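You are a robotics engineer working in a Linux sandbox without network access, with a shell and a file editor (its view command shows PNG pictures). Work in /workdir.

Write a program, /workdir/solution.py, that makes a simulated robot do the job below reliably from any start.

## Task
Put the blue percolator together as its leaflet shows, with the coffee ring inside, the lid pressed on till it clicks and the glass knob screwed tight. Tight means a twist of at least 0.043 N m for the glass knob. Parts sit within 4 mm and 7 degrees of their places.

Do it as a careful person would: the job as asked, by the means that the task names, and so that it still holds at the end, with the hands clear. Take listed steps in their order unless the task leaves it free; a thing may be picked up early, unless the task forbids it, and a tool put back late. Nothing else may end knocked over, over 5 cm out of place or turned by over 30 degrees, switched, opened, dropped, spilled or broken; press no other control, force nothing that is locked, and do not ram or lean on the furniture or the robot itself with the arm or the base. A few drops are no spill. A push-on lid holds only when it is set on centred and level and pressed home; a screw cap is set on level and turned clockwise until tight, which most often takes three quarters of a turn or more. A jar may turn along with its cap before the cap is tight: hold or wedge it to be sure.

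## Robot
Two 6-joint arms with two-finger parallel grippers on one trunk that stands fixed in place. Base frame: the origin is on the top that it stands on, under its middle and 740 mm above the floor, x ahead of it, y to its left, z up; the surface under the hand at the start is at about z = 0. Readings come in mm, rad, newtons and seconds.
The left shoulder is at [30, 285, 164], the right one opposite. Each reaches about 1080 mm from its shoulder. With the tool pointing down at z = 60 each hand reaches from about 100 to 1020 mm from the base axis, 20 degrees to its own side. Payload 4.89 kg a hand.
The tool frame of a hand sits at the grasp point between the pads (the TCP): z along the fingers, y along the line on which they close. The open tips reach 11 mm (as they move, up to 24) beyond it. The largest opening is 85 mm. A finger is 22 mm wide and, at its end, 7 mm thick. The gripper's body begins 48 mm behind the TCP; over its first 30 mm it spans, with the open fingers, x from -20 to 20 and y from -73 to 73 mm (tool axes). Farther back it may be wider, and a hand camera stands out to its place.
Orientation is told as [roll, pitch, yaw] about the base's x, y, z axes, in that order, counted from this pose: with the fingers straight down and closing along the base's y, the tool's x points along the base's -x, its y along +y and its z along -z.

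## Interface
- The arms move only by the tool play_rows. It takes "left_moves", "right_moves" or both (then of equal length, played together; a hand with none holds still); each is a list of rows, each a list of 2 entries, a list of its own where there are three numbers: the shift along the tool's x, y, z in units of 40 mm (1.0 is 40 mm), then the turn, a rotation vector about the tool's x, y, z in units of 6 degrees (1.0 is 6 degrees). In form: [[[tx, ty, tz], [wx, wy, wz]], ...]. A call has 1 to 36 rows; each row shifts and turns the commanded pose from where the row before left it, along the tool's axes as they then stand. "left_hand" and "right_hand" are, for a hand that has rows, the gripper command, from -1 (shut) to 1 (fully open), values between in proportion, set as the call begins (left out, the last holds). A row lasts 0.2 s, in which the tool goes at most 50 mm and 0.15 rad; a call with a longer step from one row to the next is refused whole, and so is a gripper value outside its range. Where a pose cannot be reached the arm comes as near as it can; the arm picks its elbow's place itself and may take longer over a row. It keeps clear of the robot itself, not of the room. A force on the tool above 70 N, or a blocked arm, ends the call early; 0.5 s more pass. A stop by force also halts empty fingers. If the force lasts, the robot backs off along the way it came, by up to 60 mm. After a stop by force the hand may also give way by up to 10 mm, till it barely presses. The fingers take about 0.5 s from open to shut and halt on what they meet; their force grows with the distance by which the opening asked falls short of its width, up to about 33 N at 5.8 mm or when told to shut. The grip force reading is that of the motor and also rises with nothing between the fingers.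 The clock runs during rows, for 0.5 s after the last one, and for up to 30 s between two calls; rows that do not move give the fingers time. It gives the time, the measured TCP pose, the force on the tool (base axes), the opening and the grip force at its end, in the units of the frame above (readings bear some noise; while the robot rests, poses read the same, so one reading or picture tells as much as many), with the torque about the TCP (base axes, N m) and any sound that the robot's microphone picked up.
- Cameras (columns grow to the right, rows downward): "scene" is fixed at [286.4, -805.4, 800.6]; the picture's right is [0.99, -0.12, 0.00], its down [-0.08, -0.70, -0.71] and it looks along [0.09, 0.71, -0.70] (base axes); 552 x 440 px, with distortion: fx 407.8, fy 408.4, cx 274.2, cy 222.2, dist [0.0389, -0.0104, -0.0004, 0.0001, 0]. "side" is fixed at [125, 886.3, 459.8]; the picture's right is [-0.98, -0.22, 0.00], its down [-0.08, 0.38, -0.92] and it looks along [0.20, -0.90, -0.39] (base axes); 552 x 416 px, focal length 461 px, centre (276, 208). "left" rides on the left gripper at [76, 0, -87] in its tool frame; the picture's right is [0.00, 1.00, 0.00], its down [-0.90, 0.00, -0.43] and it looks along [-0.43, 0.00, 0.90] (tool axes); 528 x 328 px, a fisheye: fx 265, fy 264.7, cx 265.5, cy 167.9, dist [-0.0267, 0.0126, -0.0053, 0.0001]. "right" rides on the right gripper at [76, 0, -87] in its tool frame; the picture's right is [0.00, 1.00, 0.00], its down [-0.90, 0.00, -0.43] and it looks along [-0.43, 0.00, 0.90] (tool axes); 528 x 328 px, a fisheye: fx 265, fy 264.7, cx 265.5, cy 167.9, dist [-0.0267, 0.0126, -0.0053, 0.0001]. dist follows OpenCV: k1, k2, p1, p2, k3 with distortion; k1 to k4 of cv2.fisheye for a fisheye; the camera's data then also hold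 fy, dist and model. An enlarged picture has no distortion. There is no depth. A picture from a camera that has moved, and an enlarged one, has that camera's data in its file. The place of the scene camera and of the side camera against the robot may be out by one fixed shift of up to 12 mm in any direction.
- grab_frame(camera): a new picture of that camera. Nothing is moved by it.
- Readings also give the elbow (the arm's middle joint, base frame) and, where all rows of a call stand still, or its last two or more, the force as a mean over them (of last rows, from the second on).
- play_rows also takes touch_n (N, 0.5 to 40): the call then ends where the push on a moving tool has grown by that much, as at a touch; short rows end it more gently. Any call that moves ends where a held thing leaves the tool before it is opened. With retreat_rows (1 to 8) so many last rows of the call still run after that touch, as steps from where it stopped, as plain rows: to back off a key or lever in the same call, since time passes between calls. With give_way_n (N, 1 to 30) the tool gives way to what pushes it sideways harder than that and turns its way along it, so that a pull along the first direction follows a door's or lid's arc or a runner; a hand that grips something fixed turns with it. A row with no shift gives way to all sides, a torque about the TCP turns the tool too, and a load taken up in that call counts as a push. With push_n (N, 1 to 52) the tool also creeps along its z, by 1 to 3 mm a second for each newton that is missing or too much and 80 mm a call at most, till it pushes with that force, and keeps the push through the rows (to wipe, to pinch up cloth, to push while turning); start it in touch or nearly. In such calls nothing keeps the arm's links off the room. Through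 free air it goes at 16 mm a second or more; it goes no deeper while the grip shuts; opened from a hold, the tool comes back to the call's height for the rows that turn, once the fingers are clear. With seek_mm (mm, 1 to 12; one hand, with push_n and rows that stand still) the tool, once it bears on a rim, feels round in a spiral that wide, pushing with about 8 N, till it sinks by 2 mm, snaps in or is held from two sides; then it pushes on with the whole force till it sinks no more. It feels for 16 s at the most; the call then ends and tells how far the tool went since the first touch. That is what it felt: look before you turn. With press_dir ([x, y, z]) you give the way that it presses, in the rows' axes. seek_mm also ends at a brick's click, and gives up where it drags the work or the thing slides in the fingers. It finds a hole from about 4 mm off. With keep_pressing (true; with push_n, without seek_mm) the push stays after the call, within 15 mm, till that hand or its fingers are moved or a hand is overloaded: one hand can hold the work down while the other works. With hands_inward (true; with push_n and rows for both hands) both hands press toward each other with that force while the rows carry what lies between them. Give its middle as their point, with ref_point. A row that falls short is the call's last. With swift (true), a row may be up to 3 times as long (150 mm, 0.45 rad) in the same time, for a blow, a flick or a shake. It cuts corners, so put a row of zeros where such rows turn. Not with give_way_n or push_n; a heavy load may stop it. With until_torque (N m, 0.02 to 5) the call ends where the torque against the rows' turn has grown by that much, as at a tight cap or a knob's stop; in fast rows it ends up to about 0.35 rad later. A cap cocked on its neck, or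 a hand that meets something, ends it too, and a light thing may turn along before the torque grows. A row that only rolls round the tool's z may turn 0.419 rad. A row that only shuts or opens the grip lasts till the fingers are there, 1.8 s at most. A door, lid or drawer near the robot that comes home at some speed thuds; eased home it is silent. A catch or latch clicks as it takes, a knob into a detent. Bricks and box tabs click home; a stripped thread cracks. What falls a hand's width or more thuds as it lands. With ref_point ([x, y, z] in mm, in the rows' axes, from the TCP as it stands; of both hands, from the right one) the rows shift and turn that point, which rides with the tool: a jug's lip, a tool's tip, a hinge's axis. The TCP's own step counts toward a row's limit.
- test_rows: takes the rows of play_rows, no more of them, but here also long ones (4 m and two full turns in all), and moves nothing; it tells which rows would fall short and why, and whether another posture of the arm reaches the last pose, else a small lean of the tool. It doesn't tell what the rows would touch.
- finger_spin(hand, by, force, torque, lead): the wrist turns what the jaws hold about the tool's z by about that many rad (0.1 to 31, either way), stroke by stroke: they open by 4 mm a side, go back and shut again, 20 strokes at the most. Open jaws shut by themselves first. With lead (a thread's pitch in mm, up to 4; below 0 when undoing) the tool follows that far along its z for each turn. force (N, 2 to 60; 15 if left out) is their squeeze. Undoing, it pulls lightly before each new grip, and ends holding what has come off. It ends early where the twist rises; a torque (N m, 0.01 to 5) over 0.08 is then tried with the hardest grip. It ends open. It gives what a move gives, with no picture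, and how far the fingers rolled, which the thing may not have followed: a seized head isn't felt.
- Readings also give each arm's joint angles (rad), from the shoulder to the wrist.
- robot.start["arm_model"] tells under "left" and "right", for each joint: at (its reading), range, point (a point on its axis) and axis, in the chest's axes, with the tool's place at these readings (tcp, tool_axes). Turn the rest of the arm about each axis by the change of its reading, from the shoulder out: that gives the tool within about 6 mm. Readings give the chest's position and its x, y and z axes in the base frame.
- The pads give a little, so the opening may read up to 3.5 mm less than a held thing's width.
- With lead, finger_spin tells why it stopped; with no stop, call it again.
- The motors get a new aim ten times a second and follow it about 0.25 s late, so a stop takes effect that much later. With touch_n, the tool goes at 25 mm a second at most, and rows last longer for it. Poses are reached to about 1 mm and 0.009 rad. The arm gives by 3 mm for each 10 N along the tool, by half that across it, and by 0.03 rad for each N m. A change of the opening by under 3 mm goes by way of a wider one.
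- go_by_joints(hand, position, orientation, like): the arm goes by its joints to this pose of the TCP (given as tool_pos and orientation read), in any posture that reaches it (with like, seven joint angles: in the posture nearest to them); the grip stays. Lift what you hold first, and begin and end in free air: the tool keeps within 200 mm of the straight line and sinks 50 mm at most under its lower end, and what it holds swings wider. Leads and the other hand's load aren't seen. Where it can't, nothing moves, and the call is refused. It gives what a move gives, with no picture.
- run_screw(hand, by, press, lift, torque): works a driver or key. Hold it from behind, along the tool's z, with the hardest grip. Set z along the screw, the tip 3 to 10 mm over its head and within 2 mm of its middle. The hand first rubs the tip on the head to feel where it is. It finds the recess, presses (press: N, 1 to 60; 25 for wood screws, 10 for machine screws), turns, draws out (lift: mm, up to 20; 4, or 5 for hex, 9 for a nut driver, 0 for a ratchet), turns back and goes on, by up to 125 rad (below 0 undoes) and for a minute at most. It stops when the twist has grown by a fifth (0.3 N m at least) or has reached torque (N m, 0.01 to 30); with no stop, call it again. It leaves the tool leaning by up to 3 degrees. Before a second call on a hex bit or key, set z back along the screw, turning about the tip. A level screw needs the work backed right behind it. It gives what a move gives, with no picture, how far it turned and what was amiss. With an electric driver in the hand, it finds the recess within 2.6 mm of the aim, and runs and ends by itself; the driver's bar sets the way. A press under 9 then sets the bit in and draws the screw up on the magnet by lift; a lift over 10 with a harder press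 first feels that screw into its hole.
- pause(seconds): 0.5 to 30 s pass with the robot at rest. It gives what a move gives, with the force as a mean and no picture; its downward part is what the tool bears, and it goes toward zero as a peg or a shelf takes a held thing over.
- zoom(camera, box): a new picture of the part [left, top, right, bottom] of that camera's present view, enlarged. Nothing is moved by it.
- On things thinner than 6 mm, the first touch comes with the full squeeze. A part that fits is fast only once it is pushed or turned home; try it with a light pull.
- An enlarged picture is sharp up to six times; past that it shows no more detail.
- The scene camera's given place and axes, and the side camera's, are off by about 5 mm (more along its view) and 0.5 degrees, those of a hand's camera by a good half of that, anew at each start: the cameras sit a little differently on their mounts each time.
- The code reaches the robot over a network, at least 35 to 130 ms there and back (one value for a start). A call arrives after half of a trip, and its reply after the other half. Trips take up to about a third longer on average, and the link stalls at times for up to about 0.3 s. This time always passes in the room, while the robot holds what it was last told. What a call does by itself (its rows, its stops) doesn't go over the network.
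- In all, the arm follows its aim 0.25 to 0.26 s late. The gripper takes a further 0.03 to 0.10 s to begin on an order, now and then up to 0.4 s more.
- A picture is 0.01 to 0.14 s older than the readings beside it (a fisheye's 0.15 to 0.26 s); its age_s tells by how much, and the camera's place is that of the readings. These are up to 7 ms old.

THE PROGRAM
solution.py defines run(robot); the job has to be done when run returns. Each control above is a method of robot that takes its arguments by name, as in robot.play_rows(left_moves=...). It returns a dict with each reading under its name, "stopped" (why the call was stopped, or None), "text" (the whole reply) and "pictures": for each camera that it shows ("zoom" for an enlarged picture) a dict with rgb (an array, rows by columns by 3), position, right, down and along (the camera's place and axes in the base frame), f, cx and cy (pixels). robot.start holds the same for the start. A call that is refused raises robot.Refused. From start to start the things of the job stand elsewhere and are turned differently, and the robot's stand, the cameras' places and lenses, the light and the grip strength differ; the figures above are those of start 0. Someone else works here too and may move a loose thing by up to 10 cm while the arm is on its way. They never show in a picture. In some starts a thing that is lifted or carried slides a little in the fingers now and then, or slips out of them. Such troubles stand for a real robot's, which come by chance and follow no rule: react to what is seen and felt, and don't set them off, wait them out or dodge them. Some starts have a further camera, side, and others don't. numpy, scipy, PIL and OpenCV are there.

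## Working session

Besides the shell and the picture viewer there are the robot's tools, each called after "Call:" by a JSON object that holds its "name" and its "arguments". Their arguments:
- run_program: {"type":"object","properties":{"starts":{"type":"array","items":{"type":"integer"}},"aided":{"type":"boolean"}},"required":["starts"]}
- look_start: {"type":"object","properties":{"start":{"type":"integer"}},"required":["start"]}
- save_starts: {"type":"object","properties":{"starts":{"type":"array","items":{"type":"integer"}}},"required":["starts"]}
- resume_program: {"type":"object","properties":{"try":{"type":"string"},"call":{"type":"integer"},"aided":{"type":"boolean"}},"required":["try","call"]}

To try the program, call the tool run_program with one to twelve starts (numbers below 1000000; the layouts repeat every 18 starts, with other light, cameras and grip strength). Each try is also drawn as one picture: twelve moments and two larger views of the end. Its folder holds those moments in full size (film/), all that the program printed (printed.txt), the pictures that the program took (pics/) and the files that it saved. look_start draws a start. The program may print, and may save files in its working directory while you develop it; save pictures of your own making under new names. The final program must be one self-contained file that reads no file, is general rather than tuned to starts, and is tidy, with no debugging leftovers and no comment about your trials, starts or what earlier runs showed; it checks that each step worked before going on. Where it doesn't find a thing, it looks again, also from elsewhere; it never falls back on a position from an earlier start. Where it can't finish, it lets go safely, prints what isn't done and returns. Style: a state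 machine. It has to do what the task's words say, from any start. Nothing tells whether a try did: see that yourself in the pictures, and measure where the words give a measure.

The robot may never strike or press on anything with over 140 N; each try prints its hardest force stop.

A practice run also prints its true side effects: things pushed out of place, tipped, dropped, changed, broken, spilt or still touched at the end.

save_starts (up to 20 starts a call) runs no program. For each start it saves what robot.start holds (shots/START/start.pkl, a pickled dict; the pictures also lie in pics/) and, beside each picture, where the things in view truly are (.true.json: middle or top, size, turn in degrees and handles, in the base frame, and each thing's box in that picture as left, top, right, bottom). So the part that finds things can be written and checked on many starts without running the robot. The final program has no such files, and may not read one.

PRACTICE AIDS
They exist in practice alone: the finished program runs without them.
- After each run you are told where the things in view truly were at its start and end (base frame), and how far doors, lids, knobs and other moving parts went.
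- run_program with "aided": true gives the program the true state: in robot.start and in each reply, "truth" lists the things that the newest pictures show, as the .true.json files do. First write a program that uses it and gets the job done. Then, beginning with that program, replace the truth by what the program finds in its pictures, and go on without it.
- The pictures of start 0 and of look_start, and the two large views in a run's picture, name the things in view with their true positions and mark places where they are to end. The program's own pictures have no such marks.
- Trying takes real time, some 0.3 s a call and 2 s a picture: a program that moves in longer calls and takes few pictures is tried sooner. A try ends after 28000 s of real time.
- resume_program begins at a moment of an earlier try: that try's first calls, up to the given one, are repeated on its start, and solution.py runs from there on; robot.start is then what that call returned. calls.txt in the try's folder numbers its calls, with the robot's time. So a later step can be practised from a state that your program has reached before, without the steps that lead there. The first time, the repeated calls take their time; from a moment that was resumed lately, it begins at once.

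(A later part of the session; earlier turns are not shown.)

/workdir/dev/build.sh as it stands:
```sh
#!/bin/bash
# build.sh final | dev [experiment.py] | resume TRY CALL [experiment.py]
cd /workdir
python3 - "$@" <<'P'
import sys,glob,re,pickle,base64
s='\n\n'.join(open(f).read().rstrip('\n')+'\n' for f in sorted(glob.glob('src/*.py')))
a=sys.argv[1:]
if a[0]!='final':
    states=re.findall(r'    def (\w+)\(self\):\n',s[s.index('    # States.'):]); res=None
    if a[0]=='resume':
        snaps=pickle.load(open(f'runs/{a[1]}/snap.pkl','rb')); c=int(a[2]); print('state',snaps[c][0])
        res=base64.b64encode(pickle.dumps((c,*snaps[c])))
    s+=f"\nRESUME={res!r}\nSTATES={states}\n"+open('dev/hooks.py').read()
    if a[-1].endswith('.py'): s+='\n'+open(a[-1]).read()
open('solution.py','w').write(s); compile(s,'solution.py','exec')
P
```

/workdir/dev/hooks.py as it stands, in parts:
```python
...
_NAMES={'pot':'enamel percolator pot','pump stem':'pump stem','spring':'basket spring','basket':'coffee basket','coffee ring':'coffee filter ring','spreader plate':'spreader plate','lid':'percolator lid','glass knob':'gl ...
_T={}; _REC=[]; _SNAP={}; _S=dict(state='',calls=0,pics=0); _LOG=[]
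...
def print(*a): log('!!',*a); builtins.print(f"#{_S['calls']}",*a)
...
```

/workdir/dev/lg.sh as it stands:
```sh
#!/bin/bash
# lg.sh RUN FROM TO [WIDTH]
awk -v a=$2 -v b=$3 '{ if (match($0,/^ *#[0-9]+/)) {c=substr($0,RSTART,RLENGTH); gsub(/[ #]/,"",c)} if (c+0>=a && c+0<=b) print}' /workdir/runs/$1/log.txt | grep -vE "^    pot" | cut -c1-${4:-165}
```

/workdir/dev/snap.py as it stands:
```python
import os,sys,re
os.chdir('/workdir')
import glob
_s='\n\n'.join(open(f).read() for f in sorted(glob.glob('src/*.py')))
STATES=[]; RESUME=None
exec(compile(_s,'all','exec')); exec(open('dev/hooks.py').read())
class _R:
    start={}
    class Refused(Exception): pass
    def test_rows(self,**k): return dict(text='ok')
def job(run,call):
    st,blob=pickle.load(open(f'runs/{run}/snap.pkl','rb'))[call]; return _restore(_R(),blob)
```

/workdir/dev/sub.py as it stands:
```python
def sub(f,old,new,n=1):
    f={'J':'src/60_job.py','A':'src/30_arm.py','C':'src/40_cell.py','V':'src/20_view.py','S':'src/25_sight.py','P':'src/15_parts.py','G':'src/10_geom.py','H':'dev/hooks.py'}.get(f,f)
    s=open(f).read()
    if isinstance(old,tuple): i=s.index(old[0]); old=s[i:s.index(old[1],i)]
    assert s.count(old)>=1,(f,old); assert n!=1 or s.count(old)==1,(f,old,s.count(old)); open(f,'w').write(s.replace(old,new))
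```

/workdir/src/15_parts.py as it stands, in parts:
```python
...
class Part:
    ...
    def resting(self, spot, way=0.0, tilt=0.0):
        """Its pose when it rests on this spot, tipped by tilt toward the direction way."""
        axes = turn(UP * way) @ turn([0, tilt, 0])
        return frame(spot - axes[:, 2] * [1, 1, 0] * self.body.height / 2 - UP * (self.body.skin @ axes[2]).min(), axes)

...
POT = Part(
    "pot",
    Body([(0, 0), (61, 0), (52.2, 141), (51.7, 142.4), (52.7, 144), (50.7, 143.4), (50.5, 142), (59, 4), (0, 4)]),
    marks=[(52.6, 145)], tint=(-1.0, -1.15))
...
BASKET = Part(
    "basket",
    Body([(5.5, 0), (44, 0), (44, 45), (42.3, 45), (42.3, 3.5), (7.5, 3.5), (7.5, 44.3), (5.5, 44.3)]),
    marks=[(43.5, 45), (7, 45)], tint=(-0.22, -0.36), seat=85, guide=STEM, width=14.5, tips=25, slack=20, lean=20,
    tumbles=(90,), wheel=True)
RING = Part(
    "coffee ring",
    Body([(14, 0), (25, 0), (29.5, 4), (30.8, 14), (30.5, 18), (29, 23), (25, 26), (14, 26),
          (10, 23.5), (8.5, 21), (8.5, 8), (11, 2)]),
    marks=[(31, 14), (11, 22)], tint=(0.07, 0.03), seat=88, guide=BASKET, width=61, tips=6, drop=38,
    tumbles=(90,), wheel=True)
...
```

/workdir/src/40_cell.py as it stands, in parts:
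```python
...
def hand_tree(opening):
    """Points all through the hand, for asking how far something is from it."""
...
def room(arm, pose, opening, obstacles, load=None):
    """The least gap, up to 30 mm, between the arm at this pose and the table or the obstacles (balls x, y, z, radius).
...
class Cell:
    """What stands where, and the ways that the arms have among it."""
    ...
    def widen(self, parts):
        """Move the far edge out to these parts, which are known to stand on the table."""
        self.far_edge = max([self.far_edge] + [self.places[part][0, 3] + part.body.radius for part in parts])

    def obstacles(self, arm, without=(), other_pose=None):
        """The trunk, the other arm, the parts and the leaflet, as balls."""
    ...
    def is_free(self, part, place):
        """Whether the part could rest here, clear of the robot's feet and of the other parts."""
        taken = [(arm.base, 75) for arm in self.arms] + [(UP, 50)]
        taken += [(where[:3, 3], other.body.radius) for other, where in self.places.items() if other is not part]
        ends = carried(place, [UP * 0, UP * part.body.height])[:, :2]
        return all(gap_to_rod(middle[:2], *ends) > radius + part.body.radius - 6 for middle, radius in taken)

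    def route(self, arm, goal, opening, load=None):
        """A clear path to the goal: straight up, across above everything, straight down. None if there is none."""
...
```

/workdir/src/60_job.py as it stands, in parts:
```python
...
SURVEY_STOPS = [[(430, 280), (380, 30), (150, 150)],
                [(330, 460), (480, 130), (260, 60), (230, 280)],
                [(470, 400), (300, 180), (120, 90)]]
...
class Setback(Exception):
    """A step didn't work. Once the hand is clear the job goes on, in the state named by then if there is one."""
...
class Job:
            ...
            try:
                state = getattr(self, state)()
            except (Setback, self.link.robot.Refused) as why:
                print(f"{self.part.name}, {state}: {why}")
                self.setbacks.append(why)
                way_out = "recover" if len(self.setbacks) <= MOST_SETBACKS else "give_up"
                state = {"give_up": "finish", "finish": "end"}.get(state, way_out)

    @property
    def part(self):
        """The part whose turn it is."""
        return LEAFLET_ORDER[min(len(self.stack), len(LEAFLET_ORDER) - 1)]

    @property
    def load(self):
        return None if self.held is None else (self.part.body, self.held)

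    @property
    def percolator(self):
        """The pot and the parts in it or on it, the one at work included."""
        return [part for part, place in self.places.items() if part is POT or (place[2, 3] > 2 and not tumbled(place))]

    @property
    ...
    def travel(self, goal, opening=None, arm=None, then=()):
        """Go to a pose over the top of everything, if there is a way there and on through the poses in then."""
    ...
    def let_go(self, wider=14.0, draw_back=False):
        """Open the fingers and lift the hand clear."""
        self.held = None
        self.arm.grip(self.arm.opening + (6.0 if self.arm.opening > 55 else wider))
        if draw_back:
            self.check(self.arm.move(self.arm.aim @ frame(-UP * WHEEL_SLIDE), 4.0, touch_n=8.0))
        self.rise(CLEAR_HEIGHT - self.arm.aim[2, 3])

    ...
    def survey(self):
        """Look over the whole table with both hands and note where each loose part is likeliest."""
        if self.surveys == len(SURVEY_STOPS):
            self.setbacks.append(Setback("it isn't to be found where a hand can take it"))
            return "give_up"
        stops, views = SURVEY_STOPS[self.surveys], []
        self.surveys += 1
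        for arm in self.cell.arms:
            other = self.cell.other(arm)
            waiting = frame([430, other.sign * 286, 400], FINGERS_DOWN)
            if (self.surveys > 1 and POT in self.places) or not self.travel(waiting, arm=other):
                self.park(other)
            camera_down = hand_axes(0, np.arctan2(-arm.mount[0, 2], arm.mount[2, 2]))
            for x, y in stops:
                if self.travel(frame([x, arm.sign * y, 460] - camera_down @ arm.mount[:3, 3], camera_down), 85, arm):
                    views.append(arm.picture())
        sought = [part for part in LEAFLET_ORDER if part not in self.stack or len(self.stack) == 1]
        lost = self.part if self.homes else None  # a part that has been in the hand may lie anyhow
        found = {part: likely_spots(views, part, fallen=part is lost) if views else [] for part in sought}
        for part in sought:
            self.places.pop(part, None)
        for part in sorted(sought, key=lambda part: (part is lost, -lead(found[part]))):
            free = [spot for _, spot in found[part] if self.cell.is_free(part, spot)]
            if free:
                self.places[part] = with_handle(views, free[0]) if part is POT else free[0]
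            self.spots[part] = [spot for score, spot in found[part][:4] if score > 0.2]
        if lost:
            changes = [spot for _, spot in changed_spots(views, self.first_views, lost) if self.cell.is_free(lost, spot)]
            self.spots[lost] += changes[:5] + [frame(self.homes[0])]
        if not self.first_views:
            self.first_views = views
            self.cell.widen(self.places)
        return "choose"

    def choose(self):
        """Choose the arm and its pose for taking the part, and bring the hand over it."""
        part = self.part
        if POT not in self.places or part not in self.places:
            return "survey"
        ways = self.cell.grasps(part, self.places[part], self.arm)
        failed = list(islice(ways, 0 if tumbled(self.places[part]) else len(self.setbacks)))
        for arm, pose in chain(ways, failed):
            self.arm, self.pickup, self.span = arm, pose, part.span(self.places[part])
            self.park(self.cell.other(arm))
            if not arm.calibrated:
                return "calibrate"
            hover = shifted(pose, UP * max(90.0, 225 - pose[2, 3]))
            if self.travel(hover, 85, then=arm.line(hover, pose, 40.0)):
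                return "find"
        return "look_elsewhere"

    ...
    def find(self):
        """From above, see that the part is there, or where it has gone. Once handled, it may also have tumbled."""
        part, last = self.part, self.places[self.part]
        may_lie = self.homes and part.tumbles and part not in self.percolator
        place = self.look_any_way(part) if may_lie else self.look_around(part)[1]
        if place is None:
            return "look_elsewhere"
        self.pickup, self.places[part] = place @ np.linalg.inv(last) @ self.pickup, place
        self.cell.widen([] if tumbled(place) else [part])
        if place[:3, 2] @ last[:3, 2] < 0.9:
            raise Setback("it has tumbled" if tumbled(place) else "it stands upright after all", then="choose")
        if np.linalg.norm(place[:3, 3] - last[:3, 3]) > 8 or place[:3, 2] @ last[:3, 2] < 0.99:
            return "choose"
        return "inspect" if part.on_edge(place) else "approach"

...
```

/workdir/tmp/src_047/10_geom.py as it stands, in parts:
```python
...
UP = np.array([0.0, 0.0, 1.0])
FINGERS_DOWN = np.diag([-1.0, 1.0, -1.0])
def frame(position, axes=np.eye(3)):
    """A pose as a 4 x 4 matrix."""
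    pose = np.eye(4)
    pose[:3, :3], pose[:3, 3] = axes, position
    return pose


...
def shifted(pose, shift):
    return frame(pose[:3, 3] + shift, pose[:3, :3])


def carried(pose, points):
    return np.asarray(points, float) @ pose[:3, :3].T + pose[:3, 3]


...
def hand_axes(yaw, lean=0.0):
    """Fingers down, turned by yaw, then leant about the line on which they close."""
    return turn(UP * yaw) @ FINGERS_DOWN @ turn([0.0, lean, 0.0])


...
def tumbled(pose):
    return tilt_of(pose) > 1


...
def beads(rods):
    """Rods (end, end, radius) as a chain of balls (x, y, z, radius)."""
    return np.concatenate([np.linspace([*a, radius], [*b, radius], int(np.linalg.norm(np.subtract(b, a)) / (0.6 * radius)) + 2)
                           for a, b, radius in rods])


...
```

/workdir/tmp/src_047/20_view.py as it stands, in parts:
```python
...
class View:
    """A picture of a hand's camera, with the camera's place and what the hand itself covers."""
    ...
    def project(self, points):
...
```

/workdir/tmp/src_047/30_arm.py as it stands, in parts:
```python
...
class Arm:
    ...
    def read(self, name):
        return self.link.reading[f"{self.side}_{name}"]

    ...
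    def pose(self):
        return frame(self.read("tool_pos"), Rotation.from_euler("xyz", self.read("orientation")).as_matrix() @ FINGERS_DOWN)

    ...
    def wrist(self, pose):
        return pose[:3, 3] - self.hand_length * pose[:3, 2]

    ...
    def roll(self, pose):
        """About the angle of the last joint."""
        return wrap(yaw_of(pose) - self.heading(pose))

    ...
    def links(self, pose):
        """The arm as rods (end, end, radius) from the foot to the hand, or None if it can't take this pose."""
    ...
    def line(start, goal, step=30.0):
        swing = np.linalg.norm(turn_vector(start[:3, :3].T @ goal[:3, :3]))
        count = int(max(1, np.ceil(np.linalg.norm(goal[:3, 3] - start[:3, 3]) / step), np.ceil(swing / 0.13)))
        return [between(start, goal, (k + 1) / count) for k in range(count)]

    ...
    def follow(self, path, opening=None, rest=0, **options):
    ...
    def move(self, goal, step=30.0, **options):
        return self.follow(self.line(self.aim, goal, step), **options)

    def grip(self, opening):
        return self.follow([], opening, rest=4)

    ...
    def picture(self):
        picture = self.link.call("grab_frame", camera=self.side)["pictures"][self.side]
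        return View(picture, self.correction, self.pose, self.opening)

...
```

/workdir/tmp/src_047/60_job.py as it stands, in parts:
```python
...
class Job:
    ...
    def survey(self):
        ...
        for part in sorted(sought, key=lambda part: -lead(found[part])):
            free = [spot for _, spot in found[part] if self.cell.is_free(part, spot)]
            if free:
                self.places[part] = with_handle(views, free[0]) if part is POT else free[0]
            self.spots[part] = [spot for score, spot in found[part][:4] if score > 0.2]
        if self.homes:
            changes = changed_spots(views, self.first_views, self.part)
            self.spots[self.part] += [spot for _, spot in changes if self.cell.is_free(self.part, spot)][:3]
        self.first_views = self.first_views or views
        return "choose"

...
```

```bash
cd /workdir; cat > tmp/ed.py <<'E'
exec(open('dev/sub.py').read())
sub('J','''        if not self.first_views:
            self.first_views = views
            self.cell.widen(self.places)
''','''        self.first_views = self.first_views or views
''')
sub('J','''        lost = self.part if self.homes else None  # a part that has been in the hand may lie anyhow
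''','')
sub('J','''        stops, views = SURVEY_STOPS[self.surveys], []
''','''        stops, views, lost = SURVEY_STOPS[self.surveys], [], self.handled
''')
sub('J','''    @property
    def load(self):''','''    @property
    def handled(self):
        """That part once the hand has been at it, after which it may lie anywhere and anyhow. Else None."""
        return self.part if self.homes else None

    @property
    def load(self):''')
sub('J','''        part = self.part
        if POT not in self.places or part not in self.places:
''','''        part = self.part
        self.cell.widen(set(self.places) - {self.handled})
        if POT not in self.places or part not in self.places:
''')
sub('J','''        may_lie = self.homes and part.tumbles''','''        may_lie = self.handled and part.tumbles''')
sub('C','''"""Move the far edge out to these parts, which are known to stand on the table."""''','''"""Move the far edge out to where these parts stand."""''')
E
python3 tmp/ed.py
cat > dev/e_wheel3.py <<'E'
# real job up to the basket; it is then laid on its edge twice, and the program recovers; ends after the basket is seated
_todo=[BASKET,BASKET]
_grasps=Cell.grasps
def _gr(c,part,place,arm):
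    if tumbled(place) or not _todo or _todo[0] is not part: return _grasps(c,part,place,arm)
    return chain((x for x in _grasps(c,part,place,arm) if x[1][2,0]<-0.3),_grasps(c,part,place,arm))
Cell.grasps=_gr
def before(j,state):
    if j.part is RING: print('basket seated',_T[_NAMES['basket']]['centre']); return 'end'
    if state=='carry' and j.part is BASKET:
        arm,part=j.arm,j.part; rng=np.random.default_rng(int(j.link.reading['t']*10))
        if _S.get('n'): arm.picture(); print('  holds it, true tilt',_T[_NAMES[part.name]]['tilt'],'after',len(j.setbacks),'setbacks')
        j.setbacks=[]
        if not _todo: return None
        _todo.pop(0); _S['n']=1; ob=j.cell.obstacles(arm); ok=False
        home,pot=j.homes[0],j.places[POT][:3,3]
        for _ in range(2500):
            spot=home+rng.uniform(0,1)*(pot-home)+np.append(rng.normal(0,90,2),0)
            place=shifted(part.resting(spot,rng.uniform(0,6.3),np.radians(84)),UP*3); pose=place@np.linalg.inv(j.held)
            if j.cell.is_free(part,place) and abs(arm.roll(pose))<2.5 and room(arm,pose,part.width+16,ob)>10 and room(arm,shifted(pose,place[:3,2]*50),part.width+16,ob)>10 and j.travel(pose): ok=True; break
        if not ok: print('no way to tip'); return None
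        j.held=None; arm.grip(part.width+16); arm.move(shifted(arm.aim,place[:3,2]*50),10,rest=5); j.let_go(); arm.picture(); t=_T[_NAMES[part.name]]
        print(part.name,'tipped',spot[:2].round(),'->',t['centre'],'tilt',t['tilt'],'' if _NAMES[part.name] in _S['fresh'] else 'STALE')
        j.setbacks.append(Setback('slip')); return 'choose'
E
dev/build.sh dev dev/e_wheel3.py
```

```text
(no output)
```

Call:
{"name": "run_program", "arguments": {"starts": [72,74,75,79], "aided": true}}

```text
start 72: the program ran to its end; ended at 504 s after 278 calls; force stops 7, the hardest at 390 N; side effects: none; picture: runs/048_start72/film.png
truly, at the start (base frame, mm): enamel percolator pot middle [411.0, -202.0, 73.0], turned -178.0 degrees; pump stem middle [212.0, 64.0, 80.0], turned 154.0 degrees; basket spring middle [320.0, 429.0, 8.0], turned 142.0 degrees; coffee basket middle [353.0, -59.0, 23.0], turned -22.0 degrees; coffee filter ring middle [403.0, 212.0, 13.0], turned -110.0 degrees; spreader plate middle [216.0, -85.0, 9.0], turned 114.0 degrees; percolator lid middle [353.0, -435.0, 18.0], turned -64.0 degrees; glass knob middle [117.0, -252.0, 18.0], turned -83.0 degrees; percolator leaflet middle [633.0, 45.0, 133.0], turned -92.0 degrees
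truly, at the end (base frame, mm): enamel percolator pot middle [411.0, -202.0, 73.0], turned -178.0 degrees; pump stem middle [425.0, -201.0, 84.0], turned -167.0 degrees; basket spring middle [425.0, -201.0, 77.0], turned 128.0 degrees; coffee basket middle [317.0, 124.0, 44.0], turned -81.0 degrees; coffee filter ring middle [403.0, 212.0, 13.0], turned -110.0 degrees; spreader plate middle [216.0, -85.0, 9.0], turned 114.0 degrees; percolator lid middle [353.0, -435.0, 18.0], turned -64.0 degrees; glass knob middle [117.0, -252.0, 18.0], turned -83.0 degrees; percolator leaflet middle [633.0, 45.0, 133.0], turned -92.0 degrees
#131 basket tipped [432. -37.] -> [428.0, -32.0, 44.0] tilt 90 
#158 basket, find: it has tumbled
#201   holds it, true tilt 0 after 2 setbacks
#208 basket tipped [323. 126.] -> [317.0, 124.0, 44.0] tilt 90 
#212 basket, survey: stopped in row 1 (left hand): the force on the tool passed its limit at 390 N (the readings are from after the stop); the commanded pose is now the measured one
#232 basket, choose: stopped in row 1 (left hand): the force on the tool passed its limit at 141 N (the readings are from after the stop); the commanded pose is now the measured one
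#234 basket, recover: the arm fell short
#236 basket, recover: stopped in row 2 (left hand): the force on the tool passed its limit at 92 N (the readings are from after the stop); the commanded pose is now the measured one
#246 basket, calibrate: stopped in row 12 (left hand): the arm was blocked (arm near the robot's body); the commanded pose is now the measured one
#277 Not done: basket, coffee ring, spreader plate, lid, glass knob. The basket: it isn't to be found where a hand can take it.
sounds  calls 278 pics 57 real 817

start 74: the program ran to its end; ended at 449 s after 291 calls; force stops 0; side effects: none; picture: runs/048_start74/film.png
truly, at the start (base frame, mm): enamel percolator pot middle [271.0, -50.0, 73.0], turned 162.0 degrees; pump stem middle [247.0, 361.0, 80.0], turned -48.0 degrees; basket spring middle [201.0, 181.0, 8.0], turned -125.0 degrees; coffee basket middle [387.0, 326.0, 23.0], turned 77.0 degrees; coffee filter ring middle [382.0, 151.0, 13.0], turned 12.0 degrees; spreader plate middle [228.0, -311.0, 9.0], turned 111.0 degrees; percolator lid middle [323.0, -491.0, 18.0], turned 167.0 degrees; glass knob middle [431.0, -86.0, 18.0], turned -20.0 degrees; percolator leaflet middle [630.0, 30.0, 133.0], turned -94.0 degrees
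truly, at the end (base frame, mm): enamel percolator pot middle [274.0, -48.0, 73.0], turned 158.0 degrees; pump stem middle [287.0, -53.0, 84.0], turned -126.0 degrees; coffee basket middle [287.0, -53.0, 108.0], turned 5.0 degrees; coffee filter ring middle [382.0, 151.0, 13.0], turned 12.0 degrees; spreader plate middle [228.0, -311.0, 9.0], turned 111.0 degrees; percolator lid middle [323.0, -491.0, 18.0], turned 167.0 degrees; glass knob middle [431.0, -86.0, 18.0], turned -20.0 degrees; percolator leaflet middle [630.0, 30.0, 133.0], turned -94.0 degrees; small grate middle [440.0, 890.0, 21.0], turned -88.0 degrees; small grate middle [270.0, 890.0, 21.0], turned -92.0 degrees; red knob middle [355.0, 760.0, 14.0], turned -40.0 degrees; red knob middle [270.0, 760.0, 14.0], turned -155.0 degrees; burner cap middle [440.0, 760.0, 8.0], turned -90.0 degrees
#136 basket tipped [210.  29.] -> [215.0, 39.0, 43.0] tilt 90 
#163 basket, find: it has tumbled
#226   holds it, true tilt 0 after 2 setbacks
#233 basket tipped [ 408. -175.] -> [405.0, -213.0, 23.0] tilt 0 
#272   holds it, true tilt 0 after 1 setbacks
#291 basket seated [287.0, -53.0, 108.0]
sounds  calls 291 pics 62 real 717

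start 75: the program ran to its end; ended at 459 s after 273 calls; force stops 0; side effects: none; picture: runs/048_start75/film.png
truly, at the start (base frame, mm): enamel percolator pot middle [257.0, -40.0, 73.0], turned -88.0 degrees; pump stem middle [474.0, 356.0, 80.0], turned -22.0 degrees; basket spring middle [244.0, 89.0, 8.0], turned -62.0 degrees; coffee basket middle [422.0, 170.0, 23.0], turned -31.0 degrees; coffee filter ring middle [72.0, 216.0, 13.0], turned 100.0 degrees; spreader plate middle [410.0, -277.0, 9.0], turned -107.0 degrees; percolator lid middle [194.0, -249.0, 18.0], turned -90.0 degrees; glass knob middle [360.0, -134.0, 18.0], turned -79.0 degrees; percolator leaflet middle [640.0, -18.0, 133.0], turned -89.0 degrees
truly, at the end (base frame, mm): enamel percolator pot middle [258.0, -38.0, 73.0], turned -88.0 degrees; pump stem middle [259.0, -25.0, 84.0], turned -80.0 degrees; coffee basket middle [259.0, -26.0, 108.0], turned 7.0 degrees; coffee filter ring middle [72.0, 216.0, 13.0], turned 100.0 degrees; spreader plate middle [410.0, -277.0, 9.0], turned -107.0 degrees; percolator lid middle [194.0, -249.0, 18.0], turned -90.0 degrees; glass knob middle [360.0, -134.0, 18.0], turned -79.0 degrees; short log middle [308.0, -850.0, 10.0], turned -91.0 degrees; short log middle [252.0, -850.0, 10.0], turned -89.0 degrees; percolator leaflet middle [642.0, -18.0, 133.0], turned -89.0 degrees; short log middle [196.0, -850.0, 10.0], turned -92.0 degrees; long log middle [308.0, -1000.0, 10.0], turned -91.0 degrees; long log middle [252.0, -1000.0, 10.0], turned -89.0 degrees; short log middle [140.0, -850.0, 10.0], turned -88.0 degrees
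#117 basket tipped [505. -79.] -> [500.0, -70.0, 44.0] tilt 90 
#144 basket, find: it has tumbled
#167 basket, put_back: it slipped out of the fingers
#211   holds it, true tilt 0 after 3 setbacks
#213 basket, carry: it slipped out of the fingers
#251   holds it, true tilt 0 after 1 setbacks
#273 basket seated [259.0, -26.0, 108.0]
sounds  calls 273 pics 62 real 753

start 79: the program ran to its end; ended at 291 s after 190 calls; force stops 0; side effects: none; picture: runs/048_start79/film.png
truly, at the start (base frame, mm): enamel percolator pot middle [306.0, -114.0, 73.0], turned -9.0 degrees; pump stem middle [104.0, 106.0, 80.0], turned -99.0 degrees; basket spring middle [312.0, 0.0, 8.0], turned 58.0 degrees; coffee basket middle [93.0, 248.0, 23.0], turned -105.0 degrees; coffee filter ring middle [279.0, 83.0, 13.0], turned 138.0 degrees; spreader plate middle [-22.0, -243.0, 9.0], turned -54.0 degrees; percolator lid middle [218.0, -448.0, 18.0], turned -63.0 degrees; glass knob middle [200.0, -289.0, 18.0], turned -99.0 degrees; percolator leaflet middle [534.0, -101.0, 133.0], turned -87.0 degrees
truly, at the end (base frame, mm): enamel percolator pot middle [306.0, -114.0, 73.0], turned -9.0 degrees; pump stem middle [291.0, -112.0, 84.0], turned -95.0 degrees; basket spring middle [291.0, -112.0, 77.0], turned 34.0 degrees; coffee basket middle [-114.0, 264.0, 23.0], turned -78.0 degrees; coffee filter ring middle [279.0, 83.0, 13.0], turned 138.0 degrees; spreader plate middle [-22.0, -243.0, 9.0], turned -54.0 degrees; percolator lid middle [218.0, -448.0, 18.0], turned -63.0 degrees; glass knob middle [200.0, -289.0, 18.0], turned -99.0 degrees; short log middle [208.0, -850.0, 10.0], turned -91.0 degrees; short log middle [152.0, -850.0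, 10.0], turned -89.0 degrees
#128 basket tipped [-96. 268.] -> [-104.0, 274.0, 44.0] tilt 90 
#144 basket, find: it has tumbled
#172 basket, put_back: the arm fell short
#174 basket, recover: the arm fell short
#176 basket, recover: the arm fell short
#178 basket, recover: the arm fell short
#180 basket, recover: the arm fell short
#182 basket, recover: the arm fell short
#184 basket, recover: the arm fell short
#186 basket, recover: the arm fell short
#188 basket, recover: the arm fell short
#188 Not done: basket, coffee ring, spreader plate, lid, glass knob. The basket: the arm fell short.
#190 basket, finish: the arm fell short
sounds  calls 190 pics 35 real 440
```

```bash
cd /workdir; dev/lg.sh 048_start72 199 250 200; sed -n 200,216p runs/048_start72/calls.txt; echo; dev/lg.sh 048_start79 144 176 200; ls runs/048_start72/film
```

```text
#200 t=335 carry basket
   OFF pot [ 424.5 -201.5] -178.0 p stem[0.5, 0.5] spring[0.5, 0.5]
!!   holds it, true tilt 0 after 2 setbacks
   OFF pot [ 424.5 -201.5] -178.0 p stem[0.5, 0.5] spring[0.5, 0.5]
!! basket tipped [323. 126.] -> [317.0, 124.0, 44.0] tilt 90 
#208 t=353 choose basket
#208 t=353 survey basket
   #212 p=[396.1, 66.3, 284.8] F=[153.3, -0.1, 110.4] Tz=-2.3 w=17.4 row 1 (left hand): the force on the tool passed its limit at 390 N (the readings are from after the stop); the 
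!! basket, survey: stopped in row 1 (left hand): the force on the tool passed its limit at 390 N (the readings are from after the stop); the commanded pose is now the measured one
#212 t=360 recover basket
   #213 p=[406.0, 65.1, 247.5] F=[45.9, -3.2, 15.0] Tz=-0.74 w=32.4 row 1 (left hand): the force on the tool passed its limit at 201 N (the readings are from after the stop); the 
#214 t=363 choose basket
#214 t=363 survey basket
    basket [ 568. -110.] [[220.0, -90.0], [415.0, -38.0]] true [317. 124. -14.] tilt 90 
    coffee ring [404. 216.] 1 true [403. 212.   0.] tilt 0 
    spreader plate [216. -86.] 1 true [216. -85.   0.] tilt 0 
    lid [ 354. -438.] 1 true [ 353. -435.    0.] tilt 0 
    glass knob [ 120. -256.] 1 true [ 117. -252.    0.] tilt 0 
#228 t=384 choose basket
#228 t=384 look_elsewhere basket
#228 t=384 choose basket
   #232 p=[428.6, 63.8, 243.3] F=[33.9, 7.6, 30.6] Tz=-1.25 w=33.6 row 1 (left hand): the force on the tool passed its limit at 141 N (the readings are from after the stop); the 
!! basket, choose: stopped in row 1 (left hand): the force on the tool passed its limit at 141 N (the readings are from after the stop); the commanded pose is now the measured one
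#232 t=395 recover basket
   #233 p=[451.0, 61.1, 241.9] F=[25.2, 7.3, 7.2] Tz=-0.88 w=33.6 row 3 (left hand): the force on the tool passed its limit at 102 N (the readings are from after the stop); the 
!! basket, recover: the arm fell short
#234 t=399 recover basket
   #235 p=[476.6, 56.7, 239.2] F=[40.2, -8.9, 41.4] Tz=0.48 w=33.9 row 2 (left hand): the force on the tool passed its limit at 135 N (the readings are from after the stop); the 
   #236 p=[487.4, 58.3, 242.7] F=[19.8, 5.9, 3.8] Tz=-0.77 w=29.0 row 2 (left hand): the force on the tool passed its limit at 92 N (the readings are from after the stop); the  
!! basket, recover: stopped in row 2 (left hand): the force on the tool passed its limit at 92 N (the readings are from after the stop); the commanded pose is now the measured one
#236 t=403 recover basket
   #237 p=[515.5, 55.8, 233.7] F=[21.3, -3.4, -6.0] Tz=0.15 w=29.3 row 4 (left hand): the force on the tool passed its limit at 94 N (the readings are from after the stop); the  
#238 t=409 choose basket
#238 t=409 calibrate basket
   #241 fit pot q=0.68 moved=[0.2, -0.7, 4.8] tilt=0.0 err=[0.8, -0.3, 4.8] true tilt 0
   #244 fit pot q=0.73 moved=[0.8, -0.5, 4.6] tilt=0.0 err=[1.6, -0.8, 4.6] true tilt 0
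   #246 p=[416.1, -190.1, 338.8] F=[-1.2, 0.2, -0.8] Tz=0.0 w=85.4 row 12 (left hand): the arm was blocked (arm near the robot's body); the commanded pose is now the measured on 
!! basket, calibrate: stopped in row 12 (left hand): the arm was blocked (arm near the robot's body); the commanded pose is now the measured one
#246 t=422 recover basket
#247 t=424 choose basket
#249 t=429 calibrate basket
200 335.4 s play_rows
201 335.5 s grab_frame
202 335.7 s test_rows
203 343.1 s play_rows
204 344.7 s play_rows
205 347.6 s play_rows
206 349.2 s play_rows
207 353.0 s play_rows
208 353.1 s grab_frame
209 353.3 s test_rows
210 358.1 s play_rows
211 358.3 s test_rows
212 360.3 s play_rows
213 361.9 s play_rows
214 362.7 s play_rows
215 362.9 s test_rows
216 367.7 s play_rows

   #144 any basket {0: 0.06, 90: 0.59} -> ([-104.5, 272.9, 44.0], 90, 174) true [-104.0, 274.0, 44.0] 90 84.0
!! basket, find: it has tumbled
#144 t=224 recover basket
#146 t=228 choose basket
    left lean 20 roll 0.1
#148 t=232 find basket
   #149 any basket {90: 0.76, 0: 0.05} -> ([-105.0, 273.0, 44.0], 90, 174) true [-104.0, 274.0, 44.0] 90 84.0
#149 t=232 inspect basket
   #152 any basket {90: 0.56, 0: 0.14} -> ([-104.7, 272.2, 44.0], 90, 174) true [-104.0, 274.0, 44.0] 90 84.0
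#154 t=241 approach basket
   #156 p=[-105.4, 259.8, 119.5] F=[0.6, 0.0, -0.5] Tz=0.01 w=65.1 None 
   #157 fit basket q=0.73 moved=[-0.2, 0.2, 0.0] tilt=90.0 err=[21.2, -3.3, 61.0] true tilt 90
#162 t=252 grasp basket
   #163 p=[-106.6, 258.6, 84.2] F=[0.5, -0.7, 0.0] Tz=0.04 w=65.1 None 
#166 t=258 put_back basket
   #169 p=[-127.3, 246.9, 68.4] F=[-0.6, 0.1, 0.0] Tz=0.02 w=44.8 row 7 (left hand): TOUCH 
   #171 p=[-145.1, 225.0, 87.5] F=[-0.2, -0.3, -0.3] Tz=0.01 w=58.6 None 
!! basket, put_back: the arm fell short
#172 t=273 recover basket
!! basket, recover: the arm fell short
#174 t=275 recover basket
!! basket, recover: the arm fell short
#176 t=277 recover basket
!! basket, recover: the arm fell short
00_0s.png
01_24s.png
02_52s.png
03_74s.png
04_99s.png
05_134s.png
06_173s.png
07_223s.png
08_284s.png
09_334s.png
10_415s.png
11_504s.png
```

View /workdir/runs/048_start72/film.png

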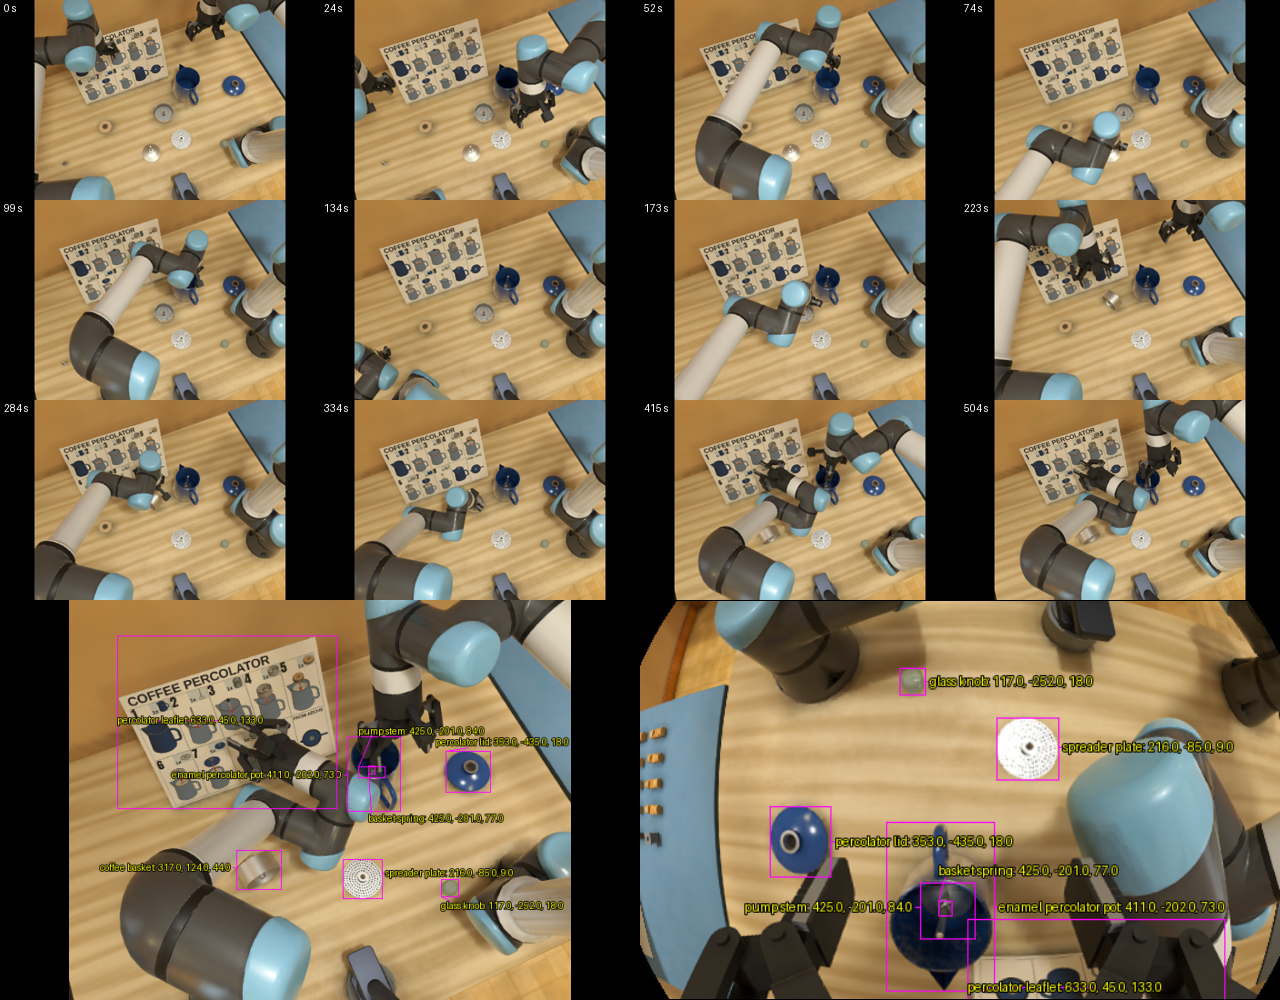

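```bash
cd /workdir; cat > dev/t63.py <<'E'
exec(open('dev/snap.py').read())
np.set_printoptions(suppress=True,precision=2,linewidth=160)
for run,cs in (('048_start72',[200,208,212,214,232,238]),('048_start79',[166,172,174,188])):
  for c in cs:
    j=job(run,c); a=j.cell.arms[0]; L=a.links(a.pose)
    builtins.print(run,c,'pos',a.pose[:3,3].round(),'z',a.pose[:3,2],'q',np.array(a.read('joint angles')),'elbow',a.read('elbow'),'roll',round(a.roll(a.pose),2))
    builtins.print('      model elbow',None if L is None else (L[3][1].round(),'corner',L[6][0].round(),'wrist',a.wrist(a.pose).round()),'room',round(room(a,a.pose,a.opening,j.cell.obstacles(a))) if L else None,'aim',a.aim[:3,3].round())
j=job('048_start72',208); a=j.cell.arms[0]
j.cell.arms[1].aim=frame([430,-286,400],FINGERS_DOWN)
cd=hand_axes(0,np.arctan2(-a.mount[0,2],a.mount[2,2]))
p=j.cell.route(a,frame([430,280,460]-cd@a.mount[:3,3],cd),85)
for q in p[:8]: L=a.links(q); builtins.print(q[:3,3].round(),q[:3,2],L[6][0].round(),round(room(a,q,85,j.cell.obstacles(a))))
E
python3 dev/t63.py
```

```text
048_start72 200 pos [412. -34.  76.] z [ 0.17 -0.3  -0.94] q [ 0.61  0.3   0.    2.14  2.76  1.43 -0.41] elbow [157.7, 343.7, 571.0] roll -0.44
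      model elbow (array([162., 348., 571.]), 'corner', array([292.,  93., 271.]), 'wrist', array([370.,  38., 303.])) room 30 aim [413. -34.  76.]
048_start72 208 pos [248. 114. 261.] z [ 0.89  0.13 -0.44] q [ 1.25 -0.21  0.    2.46  2.61  2.65 -1.96] elbow [28.1, 501.3, 580.2] roll -1.75
      model elbow (array([ 33., 502., 580.]), 'corner', array([  2., 172., 332.]), 'wrist', array([ 32.,  83., 367.])) room 15 aim [247. 115. 260.]
048_start72 212 pos [396.  66. 285.] z [ 0.87  0.46 -0.15] q [ 1.03  0.25  0.    2.15  2.76  2.98 -1.51] elbow [110.4, 328.8, 575.8] roll -1.56
      model elbow None room None aim [396.  66. 285.]
048_start72 214 pos [402.  65. 252.] z [ 0.89  0.38 -0.27] q [ 1.    0.27  0.    2.2   3.01  2.82 -1.84] elbow [117.4, 319.0, 573.9] roll -1.66
      model elbow None room None aim [402.  65. 252.]
048_start72 232 pos [429.  64. 243.] z [ 0.89  0.42 -0.18] q [ 0.97  0.43  0.    2.14  3.31  2.9  -1.95] elbow [156.0, 268.4, 548.9] roll -1.66
      model elbow None room None aim [429.  64. 243.]
048_start72 238 pos [519.  55. 258.] z [ 0.83  0.54 -0.18] q [ 0.84  0.52  0.    1.92  3.13  2.91 -1.96] elbow [194.9, 259.8, 534.9] roll -1.66
      model elbow None room None aim [516.  56. 260.]
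048_start79 166 pos [-107.  259.  109.] z [ 0.04  0.34 -0.94] q [ 1.73 -0.42  0.    2.47  1.7   1.55  0.04] elbow [81.4, 589.4, 551.0] roll 0.05
      model elbow (array([ 88., 590., 552.]), 'corner', array([-100.,  268.,  371.]), 'wrist', array([-115.,  176.,  337.])) room 30 aim [-107.  258.  110.]
048_start79 172 pos [-146.  225.  227.] z [ 0.53  0.63 -0.56] q [ 2.05  0.1   0.    1.84  0.98  1.75 -1.44] elbow [34.6, 389.3, 586.1] roll -1.36
      model elbow (array([ 41., 384., 587.]), 'corner', array([-247.,  123.,  446.]), 'wrist', array([-274.,   72.,  364.])) room 30 aim [-146.  225.  227.]
048_start79 174 pos [-146.  225.  227.] z [ 0.53  0.63 -0.56] q [ 2.05  0.1   0.    1.84  0.98  1.75 -1.44] elbow [34.6, 389.3, 586.1] roll -1.36
      model elbow (array([ 41., 383., 587.]), 'corner', array([-248.,  122.,  446.]), 'wrist', array([-274.,   72.,  364.])) room 30 aim [-146.  225.  227.]
048_start79 188 pos [-146.  225.  227.] z [ 0.53  0.63 -0.56] q [ 2.05  0.1   0.    1.84  0.98  1.75 -1.44] elbow [34.6, 389.3, 586.1] roll -1.36
      model elbow (array([ 41., 384., 587.]), 'corner', array([-248.,  122.,  446.]), 'wrist', array([-274.,   72.,  364.])) room 30 aim [-146.  225.  227.]
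[247. 115. 260.] [ 0.89  0.13 -0.44] [  2. 173. 332.] 14
[273. 103. 260.] [ 0.89  0.13 -0.44] [ 24. 155. 322.] 17
[300.  93. 260.] [ 0.89  0.13 -0.44] [ 48. 138. 314.] 20
[330.  85. 260.] [ 0.89  0.13 -0.44] [ 75. 124. 307.] 23
[360.  79. 260.] [ 0.89  0.13 -0.44] [104. 111. 301.] 27
[392.  77. 260.] [ 0.89  0.13 -0.44] [134. 102. 296.] 30
[396. 103. 262.] [ 0.85  0.24 -0.47] [139. 108. 315.] 27
[396. 129. 265.] [ 0.8   0.34 -0.49] [145. 113. 337.] 24
```

```bash
cd /workdir; cat > dev/e_x.py <<'E'
def before(j,state):
    a,b=j.cell.arms; b.aim=b.pose
    def say(t,r=None): builtins.print(t,a.pose[:3,3].round(),np.round(a.read('joint angles'),2),a.read('ft_force'),a.opening,str(r)[:90])
    say('start')
    R=j.link.robot
    R.grab_frame(camera='scene')
    try: R.grab_frame(camera='side')
    except Exception: pass
    R.grab_frame(camera='right'); R.grab_frame(camera='left')
    say('still',a.follow([],rest=3))
    for w in (50,70,85): say(f'open {w}',a.grip(w))
    cd=hand_axes(0,np.arctan2(-a.mount[0,2],a.mount[2,2]))
    p=j.cell.route(a,frame([430,280,460]-cd@a.mount[:3,3],cd),85)
    for q in p[:9]:
        r=a.move(q,10,touch_n=8); say('step',r)
        if r: break
    R.grab_frame(camera='scene')
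    return 'end'
E
python3 - <<'E'
import pickle
f='runs/048_start72/snap.pkl'; s=pickle.load(open(f,'rb')); s[210]=s[208]; pickle.dump(s,open(f,'wb'))
E
dev/build.sh resume 048_start72 210 dev/e_x.py
```

```text
state survey
```

Call:
{"name": "resume_program", "arguments": {"try": "048_start72", "call": 210, "aided": true}}

```text
start 72: the program ran to its end; ended at 368 s after 8 calls; force stops 2, the hardest at 235 N; side effects: pressed on the robot itself with the arm or base; picture: runs/049_start72/film.png
truly, at the start (base frame, mm): enamel percolator pot middle [411.0, -202.0, 73.0], turned -178.0 degrees; pump stem middle [212.0, 64.0, 80.0], turned 154.0 degrees; basket spring middle [320.0, 429.0, 8.0], turned 142.0 degrees; coffee basket middle [353.0, -59.0, 23.0], turned -22.0 degrees; coffee filter ring middle [403.0, 212.0, 13.0], turned -110.0 degrees; spreader plate middle [216.0, -85.0, 9.0], turned 114.0 degrees; percolator lid middle [353.0, -435.0, 18.0], turned -64.0 degrees; glass knob middle [117.0, -252.0, 18.0], turned -83.0 degrees; percolator leaflet middle [633.0, 45.0, 133.0], turned -92.0 degrees
truly, at the end (base frame, mm): enamel percolator pot middle [411.0, -202.0, 73.0], turned -178.0 degrees; pump stem middle [425.0, -201.0, 84.0], turned -167.0 degrees; basket spring middle [425.0, -201.0, 77.0], turned 128.0 degrees; coffee basket middle [317.0, 124.0, 44.0], turned -81.0 degrees; coffee filter ring middle [403.0, 212.0, 13.0], turned -110.0 degrees; spreader plate middle [216.0, -85.0, 9.0], turned 114.0 degrees; percolator lid middle [353.0, -435.0, 18.0], turned -64.0 degrees; glass knob middle [117.0, -252.0, 18.0], turned -83.0 degrees; percolator leaflet middle [633.0, 45.0, 133.0], turned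 -92.0 degrees
start [247. 114. 261.] [ 1.25 -0.21  0.    2.46  2.61  2.66 -1.96] [0.3, -0.9, 0.2] 45.3 None
still [247. 114. 261.] [ 1.25 -0.21  0.    2.46  2.61  2.66 -1.96] [-0.1, -0.5, 1.3] 45.3 None
open 50 [247. 114. 261.] [ 1.25 -0.21  0.    2.46  2.61  2.66 -1.96] [0.2, 0.5, -0.1] 50.0 None
open 70 [292. 101. 196.] [ 1.21  0.31  0.    2.47  3.19  2.93 -2.  ] [88.3, -40.2, -41.7] 42.4 stopped in row 4 (left hand): the force on the tool passed its limit at 235 N (the reading
open 85 [320.  48. 130.] [ 1.18  0.69  0.    2.31  3.8   2.87 -2.56] [17.8, -17.9, -10.3] 36.9 stopped in row 1 (left hand): the force on the tool passed its limit at 199 N (the reading
#214 Traceback (most recent call last):
  File "solution.py", line 1657, in run
    _S['calls'],_S['jump'],blob=pickle.loads(base64.b64decode(RESUME)); _restore(robot,blob).run()
                                                                        ~~~~~~~~~~~~~~~~~~~~~~~~^^
  File "solution.py", line 971, in run
    state = getattr(self, state)()
  File "solution.py", line 1638, in g
    n=before(self,name)
  File "solution.py", line 1692, in before
    for q in p[:9]:
             ~^^^^
TypeError: 'NoneType' object is not subscriptable

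sounds  calls 214 pics 0 real 17
```

```bash
cd /workdir; ls runs/049_start72/pics | tail -12; cat > dev/t63.py <<'E'
exec(open('dev/snap.py').read())
import json
np.set_printoptions(suppress=True,precision=2,linewidth=160)
j=job('048_start72',208); a=j.cell.arms[0]; L=a.links(a.pose)
for w in (45,50,60,70,85):
    out=[]
    for k in (3,4,5,6):
        b=beads([L[k]]); d=hand_tree(w).query(carried(np.linalg.inv(a.pose),b[:,:3]))[0]-b[:,3]; out.append(round(d.min()))
    builtins.print(w,out)
builtins.print(a.offset,a.wrist_link,a.hand_length)
ims=[]
for f in sorted(glob.glob('runs/049_start72/pics/*.png'))[-4:]:
    d=json.load(open(f[:-4]+'.json')); d['rgb']=cv2.imread(f); v=View(d); im=d['rgb'].copy()
    for k in (4,5,6):
        p=v.project(np.array(L[k][:2])).clip(-2000,2000).astype(int); cv2.line(im,tuple(map(int,p[0])),tuple(map(int,p[1])),(0,255,0),1)
    M=np.zeros((440,552,3),np.uint8); M[:im.shape[0],:im.shape[1]]=im; ims.append(M)
cv2.imwrite('tmp/m.png',np.vstack([np.hstack(ims[:2]),np.hstack(ims[2:4])]))
E
python3 dev/t63.py
```

```text
247_scene.json
247_scene.png
248_side.json
248_side.png
249_right.json
249_right.png
250_left.json
250_left.png
45 [377, 17, 10, 50]
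50 [377, 17, 10, 50]
60 [377, 17, 10, 50]
70 [377, 17, 10, 50]
85 [377, 14, 7, 50]
133.99836 100.02824999999997 242.02838
```

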